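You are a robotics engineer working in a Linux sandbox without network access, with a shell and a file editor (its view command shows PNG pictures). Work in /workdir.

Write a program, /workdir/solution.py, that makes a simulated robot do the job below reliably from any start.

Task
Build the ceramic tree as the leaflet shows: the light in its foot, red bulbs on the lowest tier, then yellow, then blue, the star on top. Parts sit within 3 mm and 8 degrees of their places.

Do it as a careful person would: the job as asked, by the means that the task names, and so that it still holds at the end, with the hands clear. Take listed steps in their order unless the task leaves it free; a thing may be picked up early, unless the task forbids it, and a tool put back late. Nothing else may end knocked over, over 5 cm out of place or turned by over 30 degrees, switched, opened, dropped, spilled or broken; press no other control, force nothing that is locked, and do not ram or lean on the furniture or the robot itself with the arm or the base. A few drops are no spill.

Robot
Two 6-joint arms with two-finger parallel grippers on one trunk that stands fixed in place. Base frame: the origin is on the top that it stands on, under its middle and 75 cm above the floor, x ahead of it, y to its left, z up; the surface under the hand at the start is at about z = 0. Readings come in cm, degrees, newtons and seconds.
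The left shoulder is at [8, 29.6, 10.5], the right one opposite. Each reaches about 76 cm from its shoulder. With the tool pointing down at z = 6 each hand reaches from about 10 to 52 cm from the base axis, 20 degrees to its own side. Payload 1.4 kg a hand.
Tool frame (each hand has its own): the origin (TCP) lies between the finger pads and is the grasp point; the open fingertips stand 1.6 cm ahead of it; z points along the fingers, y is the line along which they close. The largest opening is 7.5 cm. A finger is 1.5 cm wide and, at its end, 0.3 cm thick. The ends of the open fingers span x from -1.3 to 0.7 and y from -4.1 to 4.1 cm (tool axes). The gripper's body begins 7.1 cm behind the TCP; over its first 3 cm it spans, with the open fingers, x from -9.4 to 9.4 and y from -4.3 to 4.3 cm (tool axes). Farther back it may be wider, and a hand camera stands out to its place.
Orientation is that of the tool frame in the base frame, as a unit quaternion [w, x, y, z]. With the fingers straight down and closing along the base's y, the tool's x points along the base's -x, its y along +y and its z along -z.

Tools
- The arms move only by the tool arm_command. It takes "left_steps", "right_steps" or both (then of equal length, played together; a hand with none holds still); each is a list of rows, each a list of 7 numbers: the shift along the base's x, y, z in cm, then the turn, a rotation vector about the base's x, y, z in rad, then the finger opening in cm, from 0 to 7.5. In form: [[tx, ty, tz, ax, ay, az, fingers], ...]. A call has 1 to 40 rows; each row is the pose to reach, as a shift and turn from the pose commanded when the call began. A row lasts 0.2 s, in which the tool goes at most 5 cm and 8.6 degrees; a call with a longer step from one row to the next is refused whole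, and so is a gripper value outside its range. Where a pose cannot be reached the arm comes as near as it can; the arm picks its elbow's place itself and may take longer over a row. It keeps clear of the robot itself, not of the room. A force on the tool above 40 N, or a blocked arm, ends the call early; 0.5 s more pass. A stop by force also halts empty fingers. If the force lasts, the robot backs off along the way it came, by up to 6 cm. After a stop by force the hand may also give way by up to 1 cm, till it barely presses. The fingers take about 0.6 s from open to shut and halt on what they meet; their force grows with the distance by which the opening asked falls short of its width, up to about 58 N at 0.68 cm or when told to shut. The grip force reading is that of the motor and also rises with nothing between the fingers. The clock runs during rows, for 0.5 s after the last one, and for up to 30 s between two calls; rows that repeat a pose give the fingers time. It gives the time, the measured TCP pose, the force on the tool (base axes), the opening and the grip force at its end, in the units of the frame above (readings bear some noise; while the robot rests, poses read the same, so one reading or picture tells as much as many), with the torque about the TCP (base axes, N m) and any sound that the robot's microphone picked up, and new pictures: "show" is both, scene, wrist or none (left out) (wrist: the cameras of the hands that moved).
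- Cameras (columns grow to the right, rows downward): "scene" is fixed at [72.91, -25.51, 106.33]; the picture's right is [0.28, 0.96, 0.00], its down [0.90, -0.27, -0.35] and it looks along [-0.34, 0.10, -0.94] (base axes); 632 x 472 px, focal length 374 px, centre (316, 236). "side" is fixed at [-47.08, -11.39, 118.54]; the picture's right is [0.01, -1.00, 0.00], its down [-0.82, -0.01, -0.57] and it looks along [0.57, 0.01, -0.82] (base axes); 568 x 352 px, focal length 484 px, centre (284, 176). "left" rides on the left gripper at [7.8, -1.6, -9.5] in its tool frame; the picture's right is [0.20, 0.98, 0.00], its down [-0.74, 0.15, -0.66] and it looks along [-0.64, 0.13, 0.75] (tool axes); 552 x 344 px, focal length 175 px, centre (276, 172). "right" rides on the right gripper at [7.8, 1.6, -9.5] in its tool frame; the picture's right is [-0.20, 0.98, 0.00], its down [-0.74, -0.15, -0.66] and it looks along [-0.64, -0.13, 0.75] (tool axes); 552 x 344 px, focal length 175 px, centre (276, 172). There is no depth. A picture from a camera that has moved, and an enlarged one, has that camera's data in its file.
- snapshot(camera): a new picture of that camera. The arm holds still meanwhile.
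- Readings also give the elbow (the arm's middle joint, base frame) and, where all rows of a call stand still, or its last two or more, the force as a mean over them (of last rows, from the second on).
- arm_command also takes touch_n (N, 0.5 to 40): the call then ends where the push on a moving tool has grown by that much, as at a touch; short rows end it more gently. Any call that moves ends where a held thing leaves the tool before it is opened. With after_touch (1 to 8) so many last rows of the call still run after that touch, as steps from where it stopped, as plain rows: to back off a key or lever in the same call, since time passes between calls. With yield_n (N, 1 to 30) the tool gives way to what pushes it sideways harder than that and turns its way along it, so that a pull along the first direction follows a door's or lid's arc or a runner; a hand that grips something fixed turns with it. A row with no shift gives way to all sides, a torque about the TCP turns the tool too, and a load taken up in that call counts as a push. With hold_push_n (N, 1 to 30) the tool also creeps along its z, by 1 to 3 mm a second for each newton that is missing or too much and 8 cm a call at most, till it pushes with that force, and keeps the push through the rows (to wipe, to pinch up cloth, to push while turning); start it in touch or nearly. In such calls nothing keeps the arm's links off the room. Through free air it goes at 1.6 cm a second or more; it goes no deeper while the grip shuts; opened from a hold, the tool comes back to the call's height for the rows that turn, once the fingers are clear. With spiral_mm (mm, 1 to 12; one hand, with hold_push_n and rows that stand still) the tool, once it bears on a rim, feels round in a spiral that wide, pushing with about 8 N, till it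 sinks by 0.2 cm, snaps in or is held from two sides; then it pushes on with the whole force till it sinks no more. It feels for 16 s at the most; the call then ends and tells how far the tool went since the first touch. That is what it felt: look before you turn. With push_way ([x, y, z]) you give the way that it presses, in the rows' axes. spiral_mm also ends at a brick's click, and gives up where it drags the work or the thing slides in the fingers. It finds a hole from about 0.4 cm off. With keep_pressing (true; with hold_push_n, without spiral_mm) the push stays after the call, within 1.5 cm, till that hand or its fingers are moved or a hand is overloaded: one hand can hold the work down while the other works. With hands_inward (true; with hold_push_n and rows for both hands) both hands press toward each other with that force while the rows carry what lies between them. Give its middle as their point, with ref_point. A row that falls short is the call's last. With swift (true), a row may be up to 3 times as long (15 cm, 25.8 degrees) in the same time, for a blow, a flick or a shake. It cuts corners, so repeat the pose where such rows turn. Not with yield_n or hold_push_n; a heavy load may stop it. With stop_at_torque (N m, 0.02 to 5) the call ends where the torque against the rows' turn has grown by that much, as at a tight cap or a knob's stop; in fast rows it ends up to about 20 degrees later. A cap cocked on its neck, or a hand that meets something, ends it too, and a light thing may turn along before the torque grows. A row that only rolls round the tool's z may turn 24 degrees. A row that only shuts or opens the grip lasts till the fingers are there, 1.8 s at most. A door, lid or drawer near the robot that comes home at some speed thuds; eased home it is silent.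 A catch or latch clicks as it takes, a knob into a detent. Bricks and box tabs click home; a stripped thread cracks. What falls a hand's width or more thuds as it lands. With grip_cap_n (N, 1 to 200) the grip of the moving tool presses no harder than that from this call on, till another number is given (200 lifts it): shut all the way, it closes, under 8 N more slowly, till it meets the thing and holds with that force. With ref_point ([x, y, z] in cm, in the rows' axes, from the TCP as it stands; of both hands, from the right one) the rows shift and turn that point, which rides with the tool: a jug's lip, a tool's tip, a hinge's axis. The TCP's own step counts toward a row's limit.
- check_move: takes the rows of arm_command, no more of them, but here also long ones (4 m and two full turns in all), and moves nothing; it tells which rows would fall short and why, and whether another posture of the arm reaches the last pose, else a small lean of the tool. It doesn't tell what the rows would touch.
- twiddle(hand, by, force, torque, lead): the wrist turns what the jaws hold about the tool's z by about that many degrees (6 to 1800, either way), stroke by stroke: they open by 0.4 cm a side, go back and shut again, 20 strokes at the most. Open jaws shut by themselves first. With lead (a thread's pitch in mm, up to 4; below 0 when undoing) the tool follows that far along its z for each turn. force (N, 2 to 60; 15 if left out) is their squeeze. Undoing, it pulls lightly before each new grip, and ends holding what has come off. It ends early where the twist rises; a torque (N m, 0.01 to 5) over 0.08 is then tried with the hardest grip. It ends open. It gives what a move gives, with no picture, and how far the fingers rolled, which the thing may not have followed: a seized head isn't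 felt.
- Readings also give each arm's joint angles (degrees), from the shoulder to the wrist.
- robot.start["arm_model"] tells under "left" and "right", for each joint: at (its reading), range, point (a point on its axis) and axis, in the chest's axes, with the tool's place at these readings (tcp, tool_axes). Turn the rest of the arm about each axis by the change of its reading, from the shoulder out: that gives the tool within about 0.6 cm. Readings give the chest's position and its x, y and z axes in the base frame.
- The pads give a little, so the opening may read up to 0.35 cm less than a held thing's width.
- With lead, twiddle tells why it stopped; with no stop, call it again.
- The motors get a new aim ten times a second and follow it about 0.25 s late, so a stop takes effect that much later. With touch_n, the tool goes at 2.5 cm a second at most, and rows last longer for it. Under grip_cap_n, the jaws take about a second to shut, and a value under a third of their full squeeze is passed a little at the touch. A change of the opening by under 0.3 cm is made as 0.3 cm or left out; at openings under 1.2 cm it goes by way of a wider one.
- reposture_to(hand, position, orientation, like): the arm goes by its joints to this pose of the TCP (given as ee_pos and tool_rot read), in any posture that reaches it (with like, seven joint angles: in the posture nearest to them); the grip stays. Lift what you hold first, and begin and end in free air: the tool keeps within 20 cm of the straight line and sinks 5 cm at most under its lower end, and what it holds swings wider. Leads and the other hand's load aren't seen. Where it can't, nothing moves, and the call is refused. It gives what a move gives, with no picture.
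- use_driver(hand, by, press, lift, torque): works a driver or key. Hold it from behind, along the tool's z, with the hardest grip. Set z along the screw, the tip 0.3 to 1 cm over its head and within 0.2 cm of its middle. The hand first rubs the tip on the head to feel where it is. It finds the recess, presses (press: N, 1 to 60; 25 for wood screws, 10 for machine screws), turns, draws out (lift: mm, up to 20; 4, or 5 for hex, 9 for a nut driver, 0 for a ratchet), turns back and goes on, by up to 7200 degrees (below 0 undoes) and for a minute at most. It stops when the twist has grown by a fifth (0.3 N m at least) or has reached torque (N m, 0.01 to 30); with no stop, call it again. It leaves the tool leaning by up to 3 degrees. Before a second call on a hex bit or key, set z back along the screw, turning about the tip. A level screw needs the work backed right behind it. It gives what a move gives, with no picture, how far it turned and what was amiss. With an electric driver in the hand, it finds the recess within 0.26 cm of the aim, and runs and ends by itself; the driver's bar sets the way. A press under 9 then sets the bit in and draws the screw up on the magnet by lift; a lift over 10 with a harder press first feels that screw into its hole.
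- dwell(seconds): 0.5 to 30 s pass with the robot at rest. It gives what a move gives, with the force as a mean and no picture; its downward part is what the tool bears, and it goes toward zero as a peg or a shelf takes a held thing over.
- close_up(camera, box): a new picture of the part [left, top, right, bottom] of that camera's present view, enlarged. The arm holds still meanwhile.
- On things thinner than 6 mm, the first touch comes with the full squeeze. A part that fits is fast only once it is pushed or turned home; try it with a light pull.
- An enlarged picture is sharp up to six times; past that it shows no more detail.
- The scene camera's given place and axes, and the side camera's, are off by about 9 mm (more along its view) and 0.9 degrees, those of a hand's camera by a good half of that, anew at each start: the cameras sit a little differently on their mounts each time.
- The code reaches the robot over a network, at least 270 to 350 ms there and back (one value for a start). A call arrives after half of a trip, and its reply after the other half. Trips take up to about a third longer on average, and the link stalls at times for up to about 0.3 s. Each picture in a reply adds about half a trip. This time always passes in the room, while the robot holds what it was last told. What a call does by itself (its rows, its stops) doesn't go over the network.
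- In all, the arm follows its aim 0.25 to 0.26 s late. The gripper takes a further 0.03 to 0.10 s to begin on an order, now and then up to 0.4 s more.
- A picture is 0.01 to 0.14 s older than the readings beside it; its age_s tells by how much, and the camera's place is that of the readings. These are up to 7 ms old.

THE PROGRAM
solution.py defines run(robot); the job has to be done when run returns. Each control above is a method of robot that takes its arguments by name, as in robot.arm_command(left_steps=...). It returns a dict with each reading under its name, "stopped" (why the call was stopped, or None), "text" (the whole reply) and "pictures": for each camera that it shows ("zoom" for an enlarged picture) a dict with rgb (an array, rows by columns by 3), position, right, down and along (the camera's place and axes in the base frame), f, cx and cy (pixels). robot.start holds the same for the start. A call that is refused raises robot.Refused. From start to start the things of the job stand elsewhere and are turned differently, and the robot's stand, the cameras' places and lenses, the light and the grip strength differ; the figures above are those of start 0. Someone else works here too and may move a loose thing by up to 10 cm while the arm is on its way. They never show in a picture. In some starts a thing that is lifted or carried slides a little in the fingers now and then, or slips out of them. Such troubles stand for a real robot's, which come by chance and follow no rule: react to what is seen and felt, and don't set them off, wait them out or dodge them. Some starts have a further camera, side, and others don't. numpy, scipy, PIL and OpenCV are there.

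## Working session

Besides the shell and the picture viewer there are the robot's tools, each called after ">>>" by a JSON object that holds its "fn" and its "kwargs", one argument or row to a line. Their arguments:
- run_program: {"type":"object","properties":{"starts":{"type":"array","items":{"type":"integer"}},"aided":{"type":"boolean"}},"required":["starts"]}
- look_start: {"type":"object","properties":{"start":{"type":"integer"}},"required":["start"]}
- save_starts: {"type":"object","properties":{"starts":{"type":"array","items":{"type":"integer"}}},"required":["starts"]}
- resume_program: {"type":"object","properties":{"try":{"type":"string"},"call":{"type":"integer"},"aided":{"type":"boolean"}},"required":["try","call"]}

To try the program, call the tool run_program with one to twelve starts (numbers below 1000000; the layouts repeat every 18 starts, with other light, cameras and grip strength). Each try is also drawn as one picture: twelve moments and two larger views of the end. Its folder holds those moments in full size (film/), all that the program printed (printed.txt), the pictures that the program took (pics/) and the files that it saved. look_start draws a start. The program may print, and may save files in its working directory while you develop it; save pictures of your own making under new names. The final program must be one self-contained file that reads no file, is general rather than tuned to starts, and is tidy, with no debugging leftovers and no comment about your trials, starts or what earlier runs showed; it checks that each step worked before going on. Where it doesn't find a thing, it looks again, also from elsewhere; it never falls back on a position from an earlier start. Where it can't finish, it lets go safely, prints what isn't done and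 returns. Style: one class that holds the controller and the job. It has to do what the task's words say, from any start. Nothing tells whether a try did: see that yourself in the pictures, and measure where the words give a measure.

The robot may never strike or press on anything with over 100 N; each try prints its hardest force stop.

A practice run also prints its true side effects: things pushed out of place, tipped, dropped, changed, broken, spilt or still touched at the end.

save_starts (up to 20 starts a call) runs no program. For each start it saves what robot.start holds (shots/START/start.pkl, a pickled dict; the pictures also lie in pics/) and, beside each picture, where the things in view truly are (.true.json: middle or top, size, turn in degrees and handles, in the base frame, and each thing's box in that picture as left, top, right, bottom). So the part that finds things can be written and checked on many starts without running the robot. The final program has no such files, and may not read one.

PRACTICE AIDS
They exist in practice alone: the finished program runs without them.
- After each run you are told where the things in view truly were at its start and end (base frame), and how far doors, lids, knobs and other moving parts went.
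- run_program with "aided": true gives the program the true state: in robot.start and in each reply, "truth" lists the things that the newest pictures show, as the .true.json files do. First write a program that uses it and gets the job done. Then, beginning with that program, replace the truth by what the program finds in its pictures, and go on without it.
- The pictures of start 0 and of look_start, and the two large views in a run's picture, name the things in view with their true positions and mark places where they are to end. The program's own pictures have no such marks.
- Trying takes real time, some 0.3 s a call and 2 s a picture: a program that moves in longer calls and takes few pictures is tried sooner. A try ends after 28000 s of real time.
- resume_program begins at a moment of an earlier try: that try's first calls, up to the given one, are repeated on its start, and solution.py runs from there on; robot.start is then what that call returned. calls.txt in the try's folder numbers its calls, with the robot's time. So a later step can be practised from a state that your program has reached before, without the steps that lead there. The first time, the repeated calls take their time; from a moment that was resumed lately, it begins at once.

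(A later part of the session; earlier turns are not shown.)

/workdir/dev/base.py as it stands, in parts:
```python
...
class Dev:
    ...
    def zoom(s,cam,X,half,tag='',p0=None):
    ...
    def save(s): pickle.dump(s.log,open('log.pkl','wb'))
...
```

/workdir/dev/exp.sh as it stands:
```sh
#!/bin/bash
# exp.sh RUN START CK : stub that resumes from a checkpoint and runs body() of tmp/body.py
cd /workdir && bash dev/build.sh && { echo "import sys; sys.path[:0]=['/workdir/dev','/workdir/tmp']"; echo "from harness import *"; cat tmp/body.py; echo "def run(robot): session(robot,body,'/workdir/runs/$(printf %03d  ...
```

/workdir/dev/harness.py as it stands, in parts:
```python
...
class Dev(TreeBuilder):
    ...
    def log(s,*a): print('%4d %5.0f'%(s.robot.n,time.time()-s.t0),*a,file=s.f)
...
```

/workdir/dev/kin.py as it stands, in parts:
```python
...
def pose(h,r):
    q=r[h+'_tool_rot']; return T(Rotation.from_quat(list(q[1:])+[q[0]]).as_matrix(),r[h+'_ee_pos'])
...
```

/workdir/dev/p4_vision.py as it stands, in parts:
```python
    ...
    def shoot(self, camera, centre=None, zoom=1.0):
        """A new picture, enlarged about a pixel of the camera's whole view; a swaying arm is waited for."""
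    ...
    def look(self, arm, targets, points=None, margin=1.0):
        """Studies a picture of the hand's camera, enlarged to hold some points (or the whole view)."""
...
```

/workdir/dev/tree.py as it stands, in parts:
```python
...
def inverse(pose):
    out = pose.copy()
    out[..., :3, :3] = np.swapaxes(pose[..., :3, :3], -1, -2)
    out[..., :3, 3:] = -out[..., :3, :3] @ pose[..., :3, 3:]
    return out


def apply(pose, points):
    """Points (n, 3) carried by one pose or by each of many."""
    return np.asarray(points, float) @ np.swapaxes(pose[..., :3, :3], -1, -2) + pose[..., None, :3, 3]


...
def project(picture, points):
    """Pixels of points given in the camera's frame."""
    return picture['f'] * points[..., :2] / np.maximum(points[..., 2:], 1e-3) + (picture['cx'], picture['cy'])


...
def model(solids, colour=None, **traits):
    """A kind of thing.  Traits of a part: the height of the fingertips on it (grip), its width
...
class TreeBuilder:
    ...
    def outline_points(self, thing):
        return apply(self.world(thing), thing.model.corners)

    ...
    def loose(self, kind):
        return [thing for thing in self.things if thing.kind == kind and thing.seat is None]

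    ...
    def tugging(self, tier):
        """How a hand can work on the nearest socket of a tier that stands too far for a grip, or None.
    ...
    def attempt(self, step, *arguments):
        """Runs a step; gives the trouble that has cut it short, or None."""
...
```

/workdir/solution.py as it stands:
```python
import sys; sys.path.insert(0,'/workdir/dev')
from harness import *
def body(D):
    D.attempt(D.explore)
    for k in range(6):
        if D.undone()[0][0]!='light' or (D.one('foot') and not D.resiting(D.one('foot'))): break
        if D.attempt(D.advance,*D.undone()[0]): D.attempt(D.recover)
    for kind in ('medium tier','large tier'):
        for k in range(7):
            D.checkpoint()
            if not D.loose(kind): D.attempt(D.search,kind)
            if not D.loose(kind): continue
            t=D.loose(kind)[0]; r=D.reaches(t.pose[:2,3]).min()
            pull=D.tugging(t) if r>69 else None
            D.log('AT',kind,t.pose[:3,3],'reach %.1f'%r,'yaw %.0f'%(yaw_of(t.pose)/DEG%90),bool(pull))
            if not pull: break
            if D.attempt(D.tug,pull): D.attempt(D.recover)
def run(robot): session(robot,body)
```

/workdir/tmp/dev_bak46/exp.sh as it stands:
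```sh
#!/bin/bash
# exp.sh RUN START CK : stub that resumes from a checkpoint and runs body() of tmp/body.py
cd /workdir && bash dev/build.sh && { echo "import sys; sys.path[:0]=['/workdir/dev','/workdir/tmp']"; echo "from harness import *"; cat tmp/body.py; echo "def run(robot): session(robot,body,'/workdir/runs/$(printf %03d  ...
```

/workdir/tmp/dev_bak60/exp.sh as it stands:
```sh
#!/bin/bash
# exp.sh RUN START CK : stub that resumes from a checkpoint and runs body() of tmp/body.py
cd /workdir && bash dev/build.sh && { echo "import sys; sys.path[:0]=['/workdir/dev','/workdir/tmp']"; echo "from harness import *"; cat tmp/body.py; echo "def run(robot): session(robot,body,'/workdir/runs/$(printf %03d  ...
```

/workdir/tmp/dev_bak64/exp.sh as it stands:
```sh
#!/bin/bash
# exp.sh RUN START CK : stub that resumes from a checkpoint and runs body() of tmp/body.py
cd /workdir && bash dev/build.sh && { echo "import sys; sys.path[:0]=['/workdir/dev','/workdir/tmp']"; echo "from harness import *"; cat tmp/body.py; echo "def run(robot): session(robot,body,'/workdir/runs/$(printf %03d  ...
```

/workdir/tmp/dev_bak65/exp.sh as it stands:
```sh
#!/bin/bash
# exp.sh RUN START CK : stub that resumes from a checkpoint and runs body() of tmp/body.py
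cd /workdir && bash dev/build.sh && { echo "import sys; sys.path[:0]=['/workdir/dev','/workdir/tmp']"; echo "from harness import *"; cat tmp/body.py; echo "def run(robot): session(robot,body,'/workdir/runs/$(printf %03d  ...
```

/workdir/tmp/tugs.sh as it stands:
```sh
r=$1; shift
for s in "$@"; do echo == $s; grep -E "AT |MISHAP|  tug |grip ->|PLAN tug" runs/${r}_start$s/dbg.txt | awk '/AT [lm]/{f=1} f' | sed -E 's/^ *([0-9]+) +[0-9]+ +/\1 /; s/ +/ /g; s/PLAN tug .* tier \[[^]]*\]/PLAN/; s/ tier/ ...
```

>>> {"fn": "run_program", "kwargs": {
  "starts": [311,240,383,401,258,276]
}}

```text
start 311: the program ran to its end; ended at 195 s after 98 calls; force stops 0; side effects: none; picture: runs/073_start311/film.png
truly, at the start (base frame, cm): tree foot middle [58.1, 7.3, 2.8], turned 82.0 degrees; battery light middle [42.7, -18.7, 1.3], turned 138.0 degrees; large tree tier middle [79.3, -15.6, 3.0], turned 14.0 degrees; red peg bulb middle [32.8, -13.8, 1.9], turned -128.0 degrees; red peg bulb middle [21.4, -7.9, 1.9], turned -111.0 degrees; red peg bulb middle [30.2, -9.0, 1.9], turned 7.0 degrees; red peg bulb middle [42.6, 9.6, 1.9], turned 137.0 degrees; medium tree tier middle [80.2, 11.1, 2.8], turned 131.0 degrees; yellow peg bulb middle [32.6, 11.5, 1.9], turned -29.0 degrees; yellow peg bulb middle [49.5, -14.4, 1.9], turned 44.0 degrees; yellow peg bulb middle [53.0, -3.2, 1.9], turned 25.0 degrees; yellow peg bulb middle [47.0, -3.3, 1.9], turned -171.0 degrees; small tree tier middle [24.9, 22.0, 2.6], turned -92.0 degrees; blue peg bulb middle [56.7, 17.7, 1.9], turned -151.0 degrees; blue peg bulb middle [58.1, -15.0, 1.9], turned -67.0 degrees; blue peg bulb middle [14.1, 4.4, 1.9], turned -134.0 degrees
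truly, at the end (base frame, cm): tree foot middle [58.1, 7.3, 2.8], turned 82.0 degrees; battery light middle [42.7, -18.7, 1.3], turned 138.0 degrees; large tree tier middle [68.0, -16.3, 3.0], turned 77.0 degrees; red peg bulb middle [32.8, -13.8, 1.9], turned -128.0 degrees; red peg bulb middle [21.4, -7.9, 1.9], turned -111.0 degrees; red peg bulb middle [30.2, -9.0, 1.9], turned 7.0 degrees; red peg bulb middle [42.6, 9.6, 1.9], turned 137.0 degrees; medium tree tier middle [80.2, 11.1, 2.8], turned 131.0 degrees; yellow peg bulb middle [32.6, 11.5, 1.9], turned -29.0 degrees; yellow peg bulb middle [49.5, -14.4, 1.9], turned 44.0 degrees; yellow peg bulb middle [53.0, -3.2, 1.9], turned 25.0 degrees; yellow peg bulb middle [47.0, -3.3, 1.9], turned -171.0 degrees; small tree tier middle [24.9, 22.0, 2.6], turned -92.0 degrees; blue peg bulb middle [56.7, 17.7, 1.9], turned -151.0 degrees; blue peg bulb middle [58.1, -15.0, 1.9], turned -67.0 degrees; blue peg bulb middle [14.1, 4.4, 1.9], turned -134.0 degrees

start 240: the program ran to its end; ended at 277 s after 151 calls; force stops 0; side effects: none; picture: runs/073_start240/film.png
truly, at the start (base frame, cm): tree foot middle [53.1, -1.0, 2.8], turned -3.0 degrees; battery light middle [59.9, -12.9, 1.3], turned 119.0 degrees; large tree tier middle [80.0, -9.6, 3.0], turned 14.0 degrees; red peg bulb middle [9.3, -7.4, 1.9], turned 73.0 degrees; red peg bulb middle [31.3, 12.0, 1.9], turned -124.0 degrees; red peg bulb middle [9.8, 15.5, 1.9], turned 26.0 degrees; red peg bulb middle [25.8, 24.5, 1.9], turned -60.0 degrees; medium tree tier middle [69.1, 13.0, 2.8], turned -8.0 degrees; yellow peg bulb middle [31.9, 18.4, 1.9], turned -119.0 degrees; yellow peg bulb middle [65.6, -0.6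, 1.9], turned -155.0 degrees; yellow peg bulb middle [29.1, -5.8, 1.9], turned 104.0 degrees; yellow peg bulb middle [16.1, 13.2, 1.9], turned -24.0 degrees; small tree tier middle [28.8, -12.8, 2.6], turned 92.0 degrees; blue peg bulb middle [49.6, -15.5, 1.9], turned -127.0 degrees; blue peg bulb middle [58.2, 8.9, 1.9], turned 84.0 degrees; blue peg bulb middle [26.3, 16.9, 1.9], turned -166.0 degrees
truly, at the end (base frame, cm): tree foot middle [41.1, -20.1, 2.8], turned 92.0 degrees; battery light middle [59.9, -12.9, 1.3], turned 119.0 degrees; large tree tier middle [93.4, -17.0, 3.0], turned 46.0 degrees; red peg bulb middle [9.3, -7.4, 1.9], turned 73.0 degrees; red peg bulb middle [31.3, 12.0, 1.9], turned -124.0 degrees; red peg bulb middle [9.8, 15.5, 1.9], turned 26.0 degrees; red peg bulb middle [25.8, 24.5, 1.9], turned -60.0 degrees; medium tree tier middle [69.1, 13.0, 2.8], turned -8.0 degrees; yellow peg bulb middle [31.9, 18.4, 1.9], turned -119.0 degrees; yellow peg bulb middle [65.6, -0.6, 1.9], turned -155.0 degrees; yellow peg bulb middle [29.1, -5.8, 1.9], turned 104.0 degrees; yellow peg bulb middle [16.1, 13.2, 1.9], turned -24.0 degrees; small tree tier middle [28.8, -12.8, 2.6], turned 92.0 degrees; blue peg bulb middle [49.6, -15.5, 1.9], turned -127.0 degrees; blue peg bulb middle [58.2, 8.9, 1.9], turned 84.0 degrees; blue peg bulb middle [26.3, 16.9, 1.9], turned -166.0 degrees

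start 383: the program ran to its end; ended at 449 s after 226 calls; force stops 0; side effects: none; picture: runs/073_start383/film.png
truly, at the start (base frame, cm): tree foot middle [58.1, 7.3, 2.8], turned 82.0 degrees; battery light middle [42.7, -18.7, 1.3], turned 138.0 degrees; large tree tier middle [79.3, -15.6, 3.0], turned 14.0 degrees; red peg bulb middle [32.8, -13.8, 1.9], turned -128.0 degrees; red peg bulb middle [21.4, -7.9, 1.9], turned -111.0 degrees; red peg bulb middle [30.2, -9.0, 1.9], turned 7.0 degrees; red peg bulb middle [42.6, 9.6, 1.9], turned 137.0 degrees; medium tree tier middle [80.2, 11.1, 2.8], turned 131.0 degrees; yellow peg bulb middle [32.6, 11.5, 1.9], turned -29.0 degrees; yellow peg bulb middle [49.5, -14.4, 1.9], turned 44.0 degrees; yellow peg bulb middle [53.0, -3.2, 1.9], turned 25.0 degrees; yellow peg bulb middle [47.0, -3.3, 1.9], turned -171.0 degrees; small tree tier middle [24.9, 22.0, 2.6], turned -92.0 degrees; blue peg bulb middle [56.7, 17.7, 1.9], turned -151.0 degrees; blue peg bulb middle [58.1, -15.0, 1.9], turned -67.0 degrees; blue peg bulb middle [14.1, 4.4, 1.9], turned -134.0 degrees
truly, at the end (base frame, cm): tree foot middle [32.6, -23.8, 2.8], turned 1.0 degrees; battery light middle [42.7, -18.7, 1.3], turned 138.0 degrees; large tree tier middle [68.7, -16.0, 3.0], turned 67.0 degrees; red peg bulb middle [32.8, -13.8, 1.9], turned -128.0 degrees; red peg bulb middle [21.4, -7.9, 1.9], turned -111.0 degrees; red peg bulb middle [30.2, -9.0, 1.9], turned 7.0 degrees; red peg bulb middle [42.6, 9.6, 1.9], turned 137.0 degrees; medium tree tier middle [69.6, 11.1, 2.8], turned 147.0 degrees; yellow peg bulb middle [32.6, 11.5, 1.9], turned -29.0 degrees; yellow peg bulb middle [49.5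, -14.4, 1.9], turned 44.0 degrees; yellow peg bulb middle [53.0, -3.2, 1.9], turned 25.0 degrees; yellow peg bulb middle [47.0, -3.3, 1.9], turned -171.0 degrees; small tree tier middle [24.9, 22.0, 2.6], turned -92.0 degrees; blue peg bulb middle [56.7, 17.7, 1.9], turned -151.0 degrees; blue peg bulb middle [58.1, -15.0, 1.9], turned -67.0 degrees; blue peg bulb middle [14.1, 4.4, 1.9], turned -134.0 degrees

start 401: the program ran to its end; ended at 254 s after 142 calls; force stops 0; side effects: none; picture: runs/073_start401/film.png
truly, at the start (base frame, cm): tree foot middle [58.1, 7.3, 2.8], turned 82.0 degrees; battery light middle [42.7, -18.7, 1.3], turned 138.0 degrees; large tree tier middle [79.3, -15.6, 3.0], turned 14.0 degrees; red peg bulb middle [32.8, -13.8, 1.9], turned -128.0 degrees; red peg bulb middle [21.4, -7.9, 1.9], turned -111.0 degrees; red peg bulb middle [30.2, -9.0, 1.9], turned 7.0 degrees; red peg bulb middle [42.6, 9.6, 1.9], turned 137.0 degrees; medium tree tier middle [80.2, 11.1, 2.8], turned 131.0 degrees; yellow peg bulb middle [32.6, 11.5, 1.9], turned -29.0 degrees; yellow peg bulb middle [49.5, -14.4, 1.9], turned 44.0 degrees; yellow peg bulb middle [53.0, -3.2, 1.9], turned 25.0 degrees; yellow peg bulb middle [47.0, -3.3, 1.9], turned -171.0 degrees; small tree tier middle [24.9, 22.0, 2.6], turned -92.0 degrees; blue peg bulb middle [56.7, 17.7, 1.9], turned -151.0 degrees; blue peg bulb middle [58.1, -15.0, 1.9], turned -67.0 degrees; blue peg bulb middle [14.1, 4.4, 1.9], turned -134.0 degrees
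truly, at the end (base frame, cm): tree foot middle [32.2, -24.2, 2.8], turned 0.0 degrees; battery light middle [42.7, -18.7, 1.3], turned 138.0 degrees; large tree tier middle [70.1, -20.2, 3.0], turned 38.0 degrees; red peg bulb middle [32.8, -13.8, 1.9], turned -128.0 degrees; red peg bulb middle [21.4, -7.9, 1.9], turned -111.0 degrees; red peg bulb middle [30.2, -9.0, 1.9], turned 7.0 degrees; red peg bulb middle [42.6, 9.6, 1.9], turned 137.0 degrees; medium tree tier middle [80.2, 11.1, 2.8], turned 131.0 degrees; yellow peg bulb middle [32.6, 11.5, 1.9], turned -29.0 degrees; yellow peg bulb middle [49.5, -14.4, 1.9], turned 44.0 degrees; yellow peg bulb middle [53.0, -3.2, 1.9], turned 25.0 degrees; yellow peg bulb middle [47.0, -3.3, 1.9], turned -171.0 degrees; small tree tier middle [24.9, 22.0, 2.6], turned -92.0 degrees; blue peg bulb middle [56.7, 17.7, 1.9], turned -151.0 degrees; blue peg bulb middle [58.1, -15.0, 1.9], turned -67.0 degrees; blue peg bulb middle [14.1, 4.4, 1.9], turned -134.0 degrees

start 258: the program ran to its end; ended at 249 s after 136 calls; force stops 0; side effects: none; picture: runs/073_start258/film.png
truly, at the start (base frame, cm): tree foot middle [53.1, -1.0, 2.8], turned -3.0 degrees; battery light middle [59.9, -12.9, 1.3], turned 119.0 degrees; large tree tier middle [80.0, -9.6, 3.0], turned 14.0 degrees; red peg bulb middle [9.3, -7.4, 1.9], turned 73.0 degrees; red peg bulb middle [31.3, 12.0, 1.9], turned -124.0 degrees; red peg bulb middle [9.8, 15.5, 1.9], turned 26.0 degrees; red peg bulb middle [25.8, 24.5, 1.9], turned -60.0 degrees; medium tree tier middle [69.1, 13.0, 2.8], turned -8.0 degrees; yellow peg bulb middle [31.9, 18.4, 1.9], turned -119.0 degrees; yellow peg bulb middle [65.6, -0.6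, 1.9], turned -155.0 degrees; yellow peg bulb middle [29.1, -5.8, 1.9], turned 104.0 degrees; yellow peg bulb middle [16.1, 13.2, 1.9], turned -24.0 degrees; small tree tier middle [28.8, -12.8, 2.6], turned 92.0 degrees; blue peg bulb middle [49.6, -15.5, 1.9], turned -127.0 degrees; blue peg bulb middle [58.2, 8.9, 1.9], turned 84.0 degrees; blue peg bulb middle [26.3, 16.9, 1.9], turned -166.0 degrees
truly, at the end (base frame, cm): tree foot middle [41.2, -20.0, 2.8], turned 91.0 degrees; battery light middle [59.9, -12.9, 1.3], turned 119.0 degrees; large tree tier middle [72.0, -12.8, 3.0], turned 73.0 degrees; red peg bulb middle [9.3, -7.4, 1.9], turned 73.0 degrees; red peg bulb middle [31.3, 12.0, 1.9], turned -124.0 degrees; red peg bulb middle [9.8, 15.5, 1.9], turned 26.0 degrees; red peg bulb middle [25.8, 24.5, 1.9], turned -60.0 degrees; medium tree tier middle [69.1, 13.0, 2.8], turned -8.0 degrees; yellow peg bulb middle [31.9, 18.4, 1.9], turned -119.0 degrees; yellow peg bulb middle [65.6, -0.6, 1.9], turned -155.0 degrees; yellow peg bulb middle [29.1, -5.8, 1.9], turned 104.0 degrees; yellow peg bulb middle [16.1, 13.2, 1.9], turned -24.0 degrees; small tree tier middle [28.8, -12.8, 2.6], turned 92.0 degrees; blue peg bulb middle [49.6, -15.5, 1.9], turned -127.0 degrees; blue peg bulb middle [58.2, 8.9, 1.9], turned 84.0 degrees; blue peg bulb middle [26.3, 16.9, 1.9], turned -166.0 degrees

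start 276: the program ran to its end; ended at 269 s after 147 calls; force stops 0; side effects: none; picture: runs/073_start276/film.png
truly, at the start (base frame, cm): tree foot middle [53.1, -1.0, 2.8], turned -3.0 degrees; battery light middle [59.9, -12.9, 1.3], turned 119.0 degrees; large tree tier middle [80.0, -9.6, 3.0], turned 14.0 degrees; red peg bulb middle [9.3, -7.4, 1.9], turned 73.0 degrees; red peg bulb middle [31.3, 12.0, 1.9], turned -124.0 degrees; red peg bulb middle [9.8, 15.5, 1.9], turned 26.0 degrees; red peg bulb middle [25.8, 24.5, 1.9], turned -60.0 degrees; medium tree tier middle [69.1, 13.0, 2.8], turned -8.0 degrees; yellow peg bulb middle [31.9, 18.4, 1.9], turned -119.0 degrees; yellow peg bulb middle [65.6, -0.6, 1.9], turned -155.0 degrees; yellow peg bulb middle [29.1, -5.8, 1.9], turned 104.0 degrees; yellow peg bulb middle [16.1, 13.2, 1.9], turned -24.0 degrees; small tree tier middle [28.8, -12.8, 2.6], turned 92.0 degrees; blue peg bulb middle [49.6, -15.5, 1.9], turned -127.0 degrees; blue peg bulb middle [58.2, 8.9, 1.9], turned 84.0 degrees; blue peg bulb middle [26.3, 16.9, 1.9], turned -166.0 degrees
truly, at the end (base frame, cm): tree foot middle [40.9, -19.8, 2.8], turned 90.0 degrees; battery light middle [59.9, -12.9, 1.3], turned 119.0 degrees; large tree tier middle [72.1, -12.8, 3.0], turned 73.0 degrees; red peg bulb middle [9.3, -7.4, 1.9], turned 73.0 degrees; red peg bulb middle [31.3, 12.0, 1.9], turned -124.0 degrees; red peg bulb middle [9.8, 15.5, 1.9], turned 26.0 degrees; red peg bulb middle [25.8, 24.5, 1.9], turned -60.0 degrees; medium tree tier middle [69.1, 13.0, 2.8], turned -8.0 degrees; yellow peg bulb middle [31.9, 18.4, 1.9], turned -119.0 degrees; yellow peg bulb middle [65.6, -0.6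, 1.9], turned -155.0 degrees; yellow peg bulb middle [29.1, -5.8, 1.9], turned 104.0 degrees; yellow peg bulb middle [16.1, 13.2, 1.9], turned -24.0 degrees; small tree tier middle [28.8, -12.8, 2.6], turned 92.0 degrees; blue peg bulb middle [49.6, -15.5, 1.9], turned -127.0 degrees; blue peg bulb middle [58.2, 8.9, 1.9], turned 84.0 degrees; blue peg bulb middle [26.3, 16.9, 1.9], turned -166.0 degrees
```

```bash
cd /workdir; bash tmp/tugs.sh 073 311 240 383 401 258 276; awk '/AT large/{f=1} f' runs/073_start240/dbg.txt | grep -v "^ *[0-9]* *[0-9]*     " | sed -E 's/ +/ /g' | cut -c1-130 | tail -62
```

```text
== 311
43 AT medium [80.78 11.37 0. ] reach 77.1 yaw 41 False
43 AT large [ 79.82 -15.7 0. ] reach 74.7 yaw 13 True|PLAN 0.0 [-0.89 -8.11 -0. ] cost -10.7| miss [0.14 0.1 0.54]|grip -> 0.0 42.8
63 AT large [ 80.37 -17.83 -0. ] reach 74.6 yaw 33 True|PLAN 2.4 [-7.45 -1.23 -0. ] cost -3.4| miss [0.23 0.23 1. ]|grip -> 1.71 15.9|MISHAP slide RuntimeError the right arm was stopped: stopped in row 21 (right hand): th
79 AT large [ 76.94 -16.09 -0. ] reach 71.5 yaw 60 True|PLAN 2.4 [-9.28 -1.84 -0. ] cost -11.0| miss [ 0.19 -0.01 1.06]|grip -> 1.67 15.9
98 AT large [ 67.76 -16.27 0. ] reach 62.4 yaw 77 False
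== 240
60 AT medium [67.96 13.43 0. ] reach 63.7 yaw 82 False
60 AT large [79. -9.21 -0.02] reach 75.6 yaw 14 True|PLAN 0.0 [-4.49 6.82 0. ] cost -10.8|MISHAP tug RuntimeError the right arm does not come to its aim
66 AT large [78.79 -9.36 -0.02] reach 75.3 yaw 20 True|PLAN 0.0 [-0.19 -7.95 -0. ] cost -10.4| miss [ 0.03 -0.04 0.55]|grip -> 0.0 12.9
86 AT large [ 80.22 -10.92 -0. ] reach 76.3 yaw 28 True|PLAN 0.0 [-0.31 -6.38 -0. ] cost -10.4| miss [ 0.27 -0.03 0.54]|grip -> 0.0 13.1
107 AT large [ 81.24 -12.56 -0. ] reach 76.9 yaw 44 True|PLAN 2.4 [-8.7 -2.03 -0. ] cost 2.1| miss [0.25 0.15 1.06]|grip -> 1.74 16.7|MISHAP slide RuntimeError the right arm was stopped: stopped in row 5 (right hand): th
125 AT large [ 82.69 -12.6 0. ] reach 78.3 yaw 44 True|PLAN 2.4 [-9.53 -2.18 -0. ] cost 6.0| miss [0.21 0.28 1.38]|MISHAP grip RuntimeError the right arm was stopped: stopped in row 1 (right hand): the
145 AT large [ 83.89 -12.78 0. ] reach 79.4 yaw 47 True|PLAN 2.4 [-11.91 -2.65 -0. ] cost 10.7|MISHAP tug RuntimeError the large is not where it was
151 AT large [ 92.43 -16.63 -0. ] reach 87.1 yaw 46 False
== 383
80 AT medium [80.12 11.05 0. ] reach 76.6 yaw 40 True|PLAN 0.0 [-2.94 -4.72 -0. ] cost -10.0| miss [0.09 0.14 0.51]|grip -> 0.0 41.8
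97 AT medium [80.29 9.85 -0. ] reach 77.0 yaw 52 True|PLAN 2.4 [-8.68 2.39 -0. ] cost 15.5| miss [ 0.5 -0.04 1.34]|grip -> 1.25 0.6|MISHAP slide RuntimeError the left arm was stopped: stopped in row 1 (left hand): the 
113 AT medium [82.32 8.97 -0. ] reach 79.2 yaw 50 True|PLAN 2.4 [-8.28 2.31 -0. ] cost 28.3| miss [ 0.22 -0.2 1.12]|grip -> 1.96 16.5
133 AT medium [74.5 10.94 -0. ] reach 71.1 yaw 47 True|PLAN 0.0 [-2.42 -3.71 -0. ] cost -11.9| miss [0.04 0.01 0.46]|grip -> 0.06 0.8
158 AT medium [74.56 9.81 -0. ] reach 71.5 yaw 60 True|PLAN 2.4 [-6.37 1.9 -0. ] cost 1.5| miss [ 0.37 -0.06 1.23]|grip -> 1.53 16.6
174 AT medium [69.35 11.08 -0. ] reach 66.1 yaw 57 False
174 AT large [ 79.04 -15.75 -0. ] reach 73.8 yaw 13 True|PLAN 0.0 [-0.87 -8.17 -0. ] cost -11.1| miss [0.02 0.11 0.49]|grip -> 0.0 37.8
193 AT large [ 80.04 -17.61 -0. ] reach 74.4 yaw 28 True|PLAN 2.4 [-6.09 -1.04 -0. ] cost -1.8| miss [0.13 0.27 1.02]|grip -> 1.76 16.4
210 AT large [ 75.53 -16.88 -0. ] reach 70.1 yaw 49 True|PLAN 2.4 [-7.91 -1.52 -0. ] cost -5.5| miss [-0.42 -0.08 1.02]|grip -> 1.69 16.7
226 AT large [ 68.29 -16.18 -0. ] reach 63.1 yaw 66 False
== 401
81 AT medium [80.33 11.69 -0. ] reach 76.7 yaw 41 False
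81 AT large [ 79.5 -15.17 -0. ] reach 73.9 yaw 14 True|PLAN 0.0 [-0.83 -8.16 -0. ] cost -11.0| miss [-0.03 0.09 0.55]|grip -> 0.0 41.9
103 AT large [ 80.19 -16.86 -0. ] reach 74.1 yaw 28 True|PLAN 0.0 [-0.69 -5.53 -0. ] cost -11.4| miss [0.03 0.06 0.47]|grip -> 0.0 42.3
125 AT large [ 80.57 -18. -0. ] reach 74.3 yaw 40 True|PLAN 2.4 [-12.12 -1.98 -0. ] cost -1.9| miss [0.26 0.22 1.19]|grip -> 1.48 15.6
142 AT large [ 69.92 -19.8 -0. ] reach 63.5 yaw 38 False
== 258
57 AT medium [67.87 13.37 -0. ] reach 63.7 yaw 82 False
57 AT large [78.94 -9.26 -0.01] reach 75.5 yaw 13 True|PLAN 0.0 [-4.48 6.78 0. ] cost -10.8| miss [0.19 0.12 0.51]|grip -> 0.0 9.1
81 AT large [ 80.31 -11.1 -0. ] reach 76.3 yaw 29 True|PLAN 0.0 [-0.31 -6.15 -0. ] cost -10.4| miss [ 0.08 -0.1 0.48]|grip -> 0.0 10.1
103 AT large [ 80.87 -12.26 0. ] reach 76.6 yaw 41 True|PLAN 2.4 [-8.49 -2.05 -0. ] cost 0.5| miss [0.24 0.11 1.46]|grip -> 1.81 17.1
120 AT large [ 73.81 -13.15 -0. ] reach 69.5 yaw 56 True|PLAN 2.4 [-3.63 -0.92 -0. ] cost 7.0| miss [ 0.13 -0.05 1.13]|grip -> 1.79 17.4
136 AT large [ 71.01 -12.63 0. ] reach 66.9 yaw 74 False
== 276
63 AT medium [68.16 13.08 0. ] reach 63.7 yaw 82 False
63 AT large [79.14 -9.52 -0.02] reach 75.6 yaw 14 True|PLAN 0.0 [-4.48 6.84 0. ] cost -10.8| miss [0.35 0.15 1. ]|grip -> 0.0 14.6
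85 AT large [ 80.34 -11.27 -0. ] reach 76.2 yaw 28 True|PLAN 0.0 [-0.33 -6.35 -0. ] cost -10.5| miss [ 0.14 -0.07 0.51]|grip -> 0.0 14.6
114 AT large [ 81.03 -12.52 0. ] reach 76.6 yaw 43 True|PLAN 2.4 [-8.53 -2.02 -0. ] cost 0.1| miss [0.16 0.05 1.17]|grip -> 1.82 16.0
134 AT large [ 74.07 -13.53 -0. ] reach 69.6 yaw 56 True|PLAN 2.4 [-3.69 -0.91 -0. ] cost 7.1| miss [ 0.18 -0.06 1.16]|grip -> 1.78 17.2
147 AT large [ 71.24 -12.88 0. ] reach 67.0 yaw 73 False
 107 278 AT large tier [ 81.24 -12.56 -0. ] reach 76.9 yaw 44 True
 107 278 PLAN tug large tier [ 81.24 -12.56 -0. ] 2.4 [-8.7 -2.03 -0. ] cost 2.1
 108 284 route right [ 69.4 -13.6 5.3] [16. 52. 61. 12. 15. 33.] miss [-0.1 0.04 0.37]
 109 285 pic right f174 large:0.65/1 0.0s
 110 288 route right [ 69.4 -13.7 4.7] [16. 52. 62. 11. 15. 33.] miss [-0.09 -0.06 -0.19]
 111 289 pic right f174 large:0.67/0 0.0s
 112 292 slide [ 0.37 0.16 -0.26] miss [0.14 0.02 0.36] F [ 0. -0. 0.] w 2.39
 113 293 slide [ 1.32 0.32 -2.36] miss [0.06 0.06 0.21] F [-3. -1. 0.] w 2.39
 114 295 pic right f551 !large:0.52/2 !large:0.38/1 large:0.52/2 0.2s
 115 299 tug [ 2.12 0.4 -1.85] miss [0.25 0.15 1.06] F [-5. -0. 0.] w 2.39
 116 301 grip -> 1.74 16.7
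 117 304 TEXT stopped in row 5 (right hand): the held thing left the tool; the commanded pose is now the measured one
 117 304 MISHAP slide RuntimeError the right arm was stopped: stopped in row 5 (right hand): the held thing left the tool; the com
 118 306 release -> 2.39 [0.12 0.68 0.35]
 119 309 slide [0. 0. 6.] miss [-0.13 -0.41 -0.27] F [-2. -0. -1.] w 2.42
 120 310 SWAY 0.30 deg 0.18 cm
 120 310 pic right f174 0.0s
 120 310 SEARCH large tier
 121 311 SWAY 0.31 deg 0.17 cm
 121 311 pic right f174 0.0s
 123 317 route right [ 26.2 -46.6 40.2] [-39. -25. 74. 65. 1. 1.] miss [0.22 0.2 0.37]
 124 318 pic scene f1363 medium:0.83/0 light:0.89/0 yellow:0.94/0 0.1s
 125 319 pic side f1027 medium:0.91/0 light:0.93/0 blue:1.00/0 yellow:1.00/0 large:0.88/0 0.1s +large[ 82.7 -12.6 0. ]
 125 320 AT large tier [ 82.69 -12.6 0. ] reach 78.3 yaw 44 True
 125 320 PLAN tug large tier [ 82.69 -12.6 0. ] 2.4 [-9.53 -2.18 -0. ] cost 6.0
 126 325 route right [ 70.9 -13.8 5.3] [16. 54. 58. 11. 15. 36.] miss [ 0.01 -0.11 0.32]
 127 326 pic right f174 large:0.72/1 0.1s
 128 329 route right [ 70.9 -13.6 4.8] [16. 55. 59. 10. 15. 36.] miss [-0.04 0.06 -0.15]
 129 330 pic right f174 large:0.63/1 0.0s
 130 332 slide [ 0.34 0.03 -0.32] miss [-0.11 -0. 0.13] F [-3. -1. 1.] w 2.42
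 131 333 slide [ 1.57 0.34 -2.13] miss [ 0.17 -0.16 0.43] F [-3. -1. -0.] w 2.42
 132 335 pic right f509 !large:0.54/4 !large:0.49/1 large:0.54/4 0.1s
 133 336 slide [-1.67 -0.4 1.64] miss [-0.16 0.22 -1.22] F [ 4. 1. -1.] w 2.42
 134 338 slide [ 1.62 0.12 -0.78] miss [ 0.05 -0.03 -0.11] F [-4. -1. 0.] w 2.42
 135 339 pic right f523 !large:0.52/1 !large:0.54/1 large:0.52/1 0.1s
 136 343 tug [ 2.13 0.43 -1.59] miss [0.21 0.28 1.38] F [-6. -1. 3.] w 2.39
 137 347 TEXT stopped in row 1 (right hand): the held thing left the tool; the commanded pose is now the measured one
 137 347 MISHAP grip RuntimeError the right arm was stopped: stopped in row 1 (right hand): the held thing left the tool; the comm
 138 348 release -> 2.39 [0.23 0.52 0.31]
 139 350 slide [ 0. -0. 2.5] miss [-0.18 -0.23 -0.12] F [-3. -0. -0.] w 2.39
 140 351 SWAY 0.31 deg 0.21 cm
 140 351 pic right f174 0.0s
 140 351 SEARCH large tier
 141 352 SWAY 0.31 deg 0.21 cm
 141 352 pic right f174 0.0s
 143 357 route right [ 26. -46.7 39.7] [-40. -25. 76. 65. -1. 0.] miss [ 0.07 0.05 -0.18]
 144 358 pic scene f1363 medium:0.85/0 light:0.86/0 yellow:0.94/0 0.1s
 145 359 pic side f1027 medium:0.93/0 light:0.93/0 blue:1.00/0 yellow:1.00/0 large:0.87/0 0.3s +large[ 83.9 -12.8 0. ]
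 145 360 AT large tier [ 83.89 -12.78 0. ] reach 79.4 yaw 47 True
 145 360 PLAN tug large tier [ 83.89 -12.78 0. ] 2.4 [-11.91 -2.65 -0. ] cost 10.7
 146 366 route right [ 72.1 -14.2 5.8] [15. 54. 60. 6. 16. 42.] miss [ 0.09 -0.03 0.8 ]
 147 367 SWAY 0.26 deg 0.03 cm
 147 367 pic right f174 !large:0.15/0 !large:0.17/0 !large:0.15/0 0.1s
 147 367 MISHAP tug RuntimeError the large tier is not where it was
 147 367 SEARCH large tier
 148 368 SWAY 0.26 deg 0.03 cm
 148 368 pic right f174 0.0s
 149 373 route right [ 25.8 -46.9 39.1] [-41. -26. 78. 63. -1. -1.] miss [-0.12 -0.22 -0.78]
 150 375 pic scene f1363 medium:0.82/0 light:0.86/0 yellow:0.94/0 0.1s
 151 376 pic side f1027 medium:0.94/0 light:0.97/0 blue:1.00/0 yellow:1.00/0 large:0.92/0 0.1s +large[ 92.4 -16.6 -0. ]
 151 376 AT large tier [ 92.43 -16.63 -0. ] reach 87.1 yaw 46 False
 151 376 END robot time 357 clock 276
```

```bash
cd /workdir; cat > tmp/body.py <<'E'
def body(D):
    tier=D.loose('large tier')[0]; leg=D.tugging(tier); arm=leg.arm; real=D.grip
    def pic():
        P=arm.pose; D.log('POSE',P[:3,3],P[2,:3],'tip',apply(P,[(0.74,0,1.21)])[0],'socket',min(apply(tier.pose,tier.model.sockets),key=lambda s:s[0]),arm.width)
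        for c in D.cameras:
            if c.parent is None: D.shoot(c,project(c.picture,apply(inverse(c.pose),[tier.pose[:3,3]+(-7,-1,1)]))[0],12)
        D.look(arm,[],D.outline_points(tier),1.2)
    def grip(arm,force):
        pic(); real(arm,force); pic()
    D.grip=grip
    D.attempt(D.tug,leg); del D.grip
E
bash dev/exp.sh 73 240 107; cat solution.py | head -5
```

```text
import sys; sys.path[:0]=['/workdir/dev','/workdir/tmp']
from harness import *
def body(D):
    tier=D.loose('large tier')[0]; leg=D.tugging(tier); arm=leg.arm; real=D.grip
    def pic():
```

>>> {"fn": "resume_program", "kwargs": {
  "try": "073_start240",
  "call": 107
}}

```text
start 240: the program ran to its end; ended at 193 s after 0 calls; force stops 0; side effects: none; picture: runs/074_start240/film.png
truly, at the start (base frame, cm): tree foot middle [53.1, -1.0, 2.8], turned -3.0 degrees; battery light middle [59.9, -12.9, 1.3], turned 119.0 degrees; large tree tier middle [80.0, -9.6, 3.0], turned 14.0 degrees; red peg bulb middle [9.3, -7.4, 1.9], turned 73.0 degrees; red peg bulb middle [31.3, 12.0, 1.9], turned -124.0 degrees; red peg bulb middle [9.8, 15.5, 1.9], turned 26.0 degrees; red peg bulb middle [25.8, 24.5, 1.9], turned -60.0 degrees; medium tree tier middle [69.1, 13.0, 2.8], turned -8.0 degrees; yellow peg bulb middle [31.9, 18.4, 1.9], turned -119.0 degrees; yellow peg bulb middle [65.6, -0.6, 1.9], turned -155.0 degrees; yellow peg bulb middle [29.1, -5.8, 1.9], turned 104.0 degrees; yellow peg bulb middle [16.1, 13.2, 1.9], turned -24.0 degrees; small tree tier middle [28.8, -12.8, 2.6], turned 92.0 degrees; blue peg bulb middle [49.6, -15.5, 1.9], turned -127.0 degrees; blue peg bulb middle [58.2, 8.9, 1.9], turned 84.0 degrees; blue peg bulb middle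 [26.3, 16.9, 1.9], turned -166.0 degrees
truly, at the end (base frame, cm): tree foot middle [41.1, -20.1, 2.8], turned 92.0 degrees; battery light middle [59.9, -12.9, 1.3], turned 119.0 degrees; large tree tier middle [82.1, -12.9, 3.0], turned 44.0 degrees; red peg bulb middle [9.3, -7.4, 1.9], turned 73.0 degrees; red peg bulb middle [31.3, 12.0, 1.9], turned -124.0 degrees; red peg bulb middle [9.8, 15.5, 1.9], turned 26.0 degrees; red peg bulb middle [25.8, 24.5, 1.9], turned -60.0 degrees; medium tree tier middle [69.1, 13.0, 2.8], turned -8.0 degrees; yellow peg bulb middle [31.9, 18.4, 1.9], turned -119.0 degrees; yellow peg bulb middle [65.6, -0.6, 1.9], turned -155.0 degrees; yellow peg bulb middle [29.1, -5.8, 1.9], turned 104.0 degrees; yellow peg bulb middle [16.1, 13.2, 1.9], turned -24.0 degrees; small tree tier middle [28.8, -12.8, 2.6], turned 92.0 degrees; blue peg bulb middle [49.6, -15.5, 1.9], turned -127.0 degrees; blue peg bulb middle [58.2, 8.9, 1.9], turned 84.0 degrees; blue peg bulb middle [26.3, 16.9, 1.9], turned -166.0 degrees
EXC FileNotFoundError: [Errno 2] No such file or directory: '/workdir/runs/073_start240/ck_107.pkl'
```

```bash
cd /workdir; ls runs/073_start240/ck_* | xargs -n1 basename | tr '\n' ' '; ls runs/073_start383/ck_* | xargs -n1 basename | tr '\n' ' '
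```

```text
ck_103.pkl ck_120.pkl ck_140.pkl ck_147.pkl ck_35.pkl ck_60.pkl ck_66.pkl ck_82.pkl ck_110.pkl ck_130.pkl ck_155.pkl ck_171.pkl ck_174.pkl ck_190.pkl ck_207.pkl ck_223.pkl ck_35.pkl ck_62.pkl ck_80.pkl ck_94.pkl 
```

```bash
cd /workdir; sed -i "s/^    tier=D.loose/    D.search('large tier'); tier=D.loose/" tmp/body.py; bash dev/exp.sh 73 240 103; sed -n 3,5p solution.py
```

```text
def body(D):
    D.search('large tier'); tier=D.loose('large tier')[0]; leg=D.tugging(tier); arm=leg.arm; real=D.grip
    def pic():
```

>>> {"fn": "resume_program", "kwargs": {
  "try": "073_start240",
  "call": 103
}}

```text
start 240: the program ran to its end; ended at 223 s after 23 calls; force stops 0; side effects: none; picture: runs/075_start240/film.png
truly, at the start (base frame, cm): tree foot middle [53.1, -1.0, 2.8], turned -3.0 degrees; battery light middle [59.9, -12.9, 1.3], turned 119.0 degrees; large tree tier middle [80.0, -9.6, 3.0], turned 14.0 degrees; red peg bulb middle [9.3, -7.4, 1.9], turned 73.0 degrees; red peg bulb middle [31.3, 12.0, 1.9], turned -124.0 degrees; red peg bulb middle [9.8, 15.5, 1.9], turned 26.0 degrees; red peg bulb middle [25.8, 24.5, 1.9], turned -60.0 degrees; medium tree tier middle [69.1, 13.0, 2.8], turned -8.0 degrees; yellow peg bulb middle [31.9, 18.4, 1.9], turned -119.0 degrees; yellow peg bulb middle [65.6, -0.6, 1.9], turned -155.0 degrees; yellow peg bulb middle [29.1, -5.8, 1.9], turned 104.0 degrees; yellow peg bulb middle [16.1, 13.2, 1.9], turned -24.0 degrees; small tree tier middle [28.8, -12.8, 2.6], turned 92.0 degrees; blue peg bulb middle [49.6, -15.5, 1.9], turned -127.0 degrees; blue peg bulb middle [58.2, 8.9, 1.9], turned 84.0 degrees; blue peg bulb middle [26.3, 16.9, 1.9], turned -166.0 degrees
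truly, at the end (base frame, cm): tree foot middle [41.1, -20.1, 2.8], turned 92.0 degrees; battery light middle [59.9, -12.9, 1.3], turned 119.0 degrees; large tree tier middle [83.7, -12.9, 3.0], turned 44.0 degrees; red peg bulb middle [9.3, -7.4, 1.9], turned 73.0 degrees; red peg bulb middle [31.3, 12.0, 1.9], turned -124.0 degrees; red peg bulb middle [9.8, 15.5, 1.9], turned 26.0 degrees; red peg bulb middle [25.8, 24.5, 1.9], turned -60.0 degrees; medium tree tier middle [69.1, 13.0, 2.8], turned -8.0 degrees; yellow peg bulb middle [31.9, 18.4, 1.9], turned -119.0 degrees; yellow peg bulb middle [65.6, -0.6, 1.9], turned -155.0 degrees; yellow peg bulb middle [29.1, -5.8, 1.9], turned 104.0 degrees; yellow peg bulb middle [16.1, 13.2, 1.9], turned -24.0 degrees; small tree tier middle [28.8, -12.8, 2.6], turned 92.0 degrees; blue peg bulb middle [49.6, -15.5, 1.9], turned -127.0 degrees; blue peg bulb middle [58.2, 8.9, 1.9], turned 84.0 degrees; blue peg bulb middle [26.3, 16.9, 1.9], turned -166.0 degrees
```

```bash
cd /workdir; grep -E "POSE|grip|MISHAP|tug " runs/075_start240/dbg.txt | cut -c1-170; cat > tmp/zs.py <<'E'
import sys,glob
from PIL import Image
fs=sorted(glob.glob('/workdir/runs/%s/pics/*zoom.png'%sys.argv[1]))[-6:]
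ims=[Image.open(f).convert('RGB').resize((530,380)) for f in fs]
m=Image.new('RGB',(1590,760))
for i,im in enumerate(ims): m.paste(im,((i%3)*530,(i//3)*380))
m.save('/workdir/tmp/m.png')
E
python3 tmp/zs.py 075_start240
```

```text
 107     9 PLAN tug large tier [ 81.25 -12.56  -0.  ] 2.4 [-8.7  -2.03 -0.  ] cost 2.1
 115    32   tug [ 2.11  0.48 -1.73] miss [0.18 0.26 1.05] F [-4. -1.  2.] w 2.39
 115    32 POSE [ 73.53 -12.49   1.78] [-0.77  0.33 -0.54] tip [ 74.19 -12.21   0.55] socket [ 73.99 -12.48   0.  ] 2.39
 119    37   grip -> 1.74 16.9
 119    37 POSE [ 73.74 -12.4    1.89] [-0.78  0.33 -0.54] tip [ 74.4  -12.13   0.66] socket [ 73.99 -12.48   0.  ] 1.74
 123    45 MISHAP slide RuntimeError the right arm was stopped: stopped in row 5 (right hand): the held thing left the tool; the commanded pose is now the measured one
```

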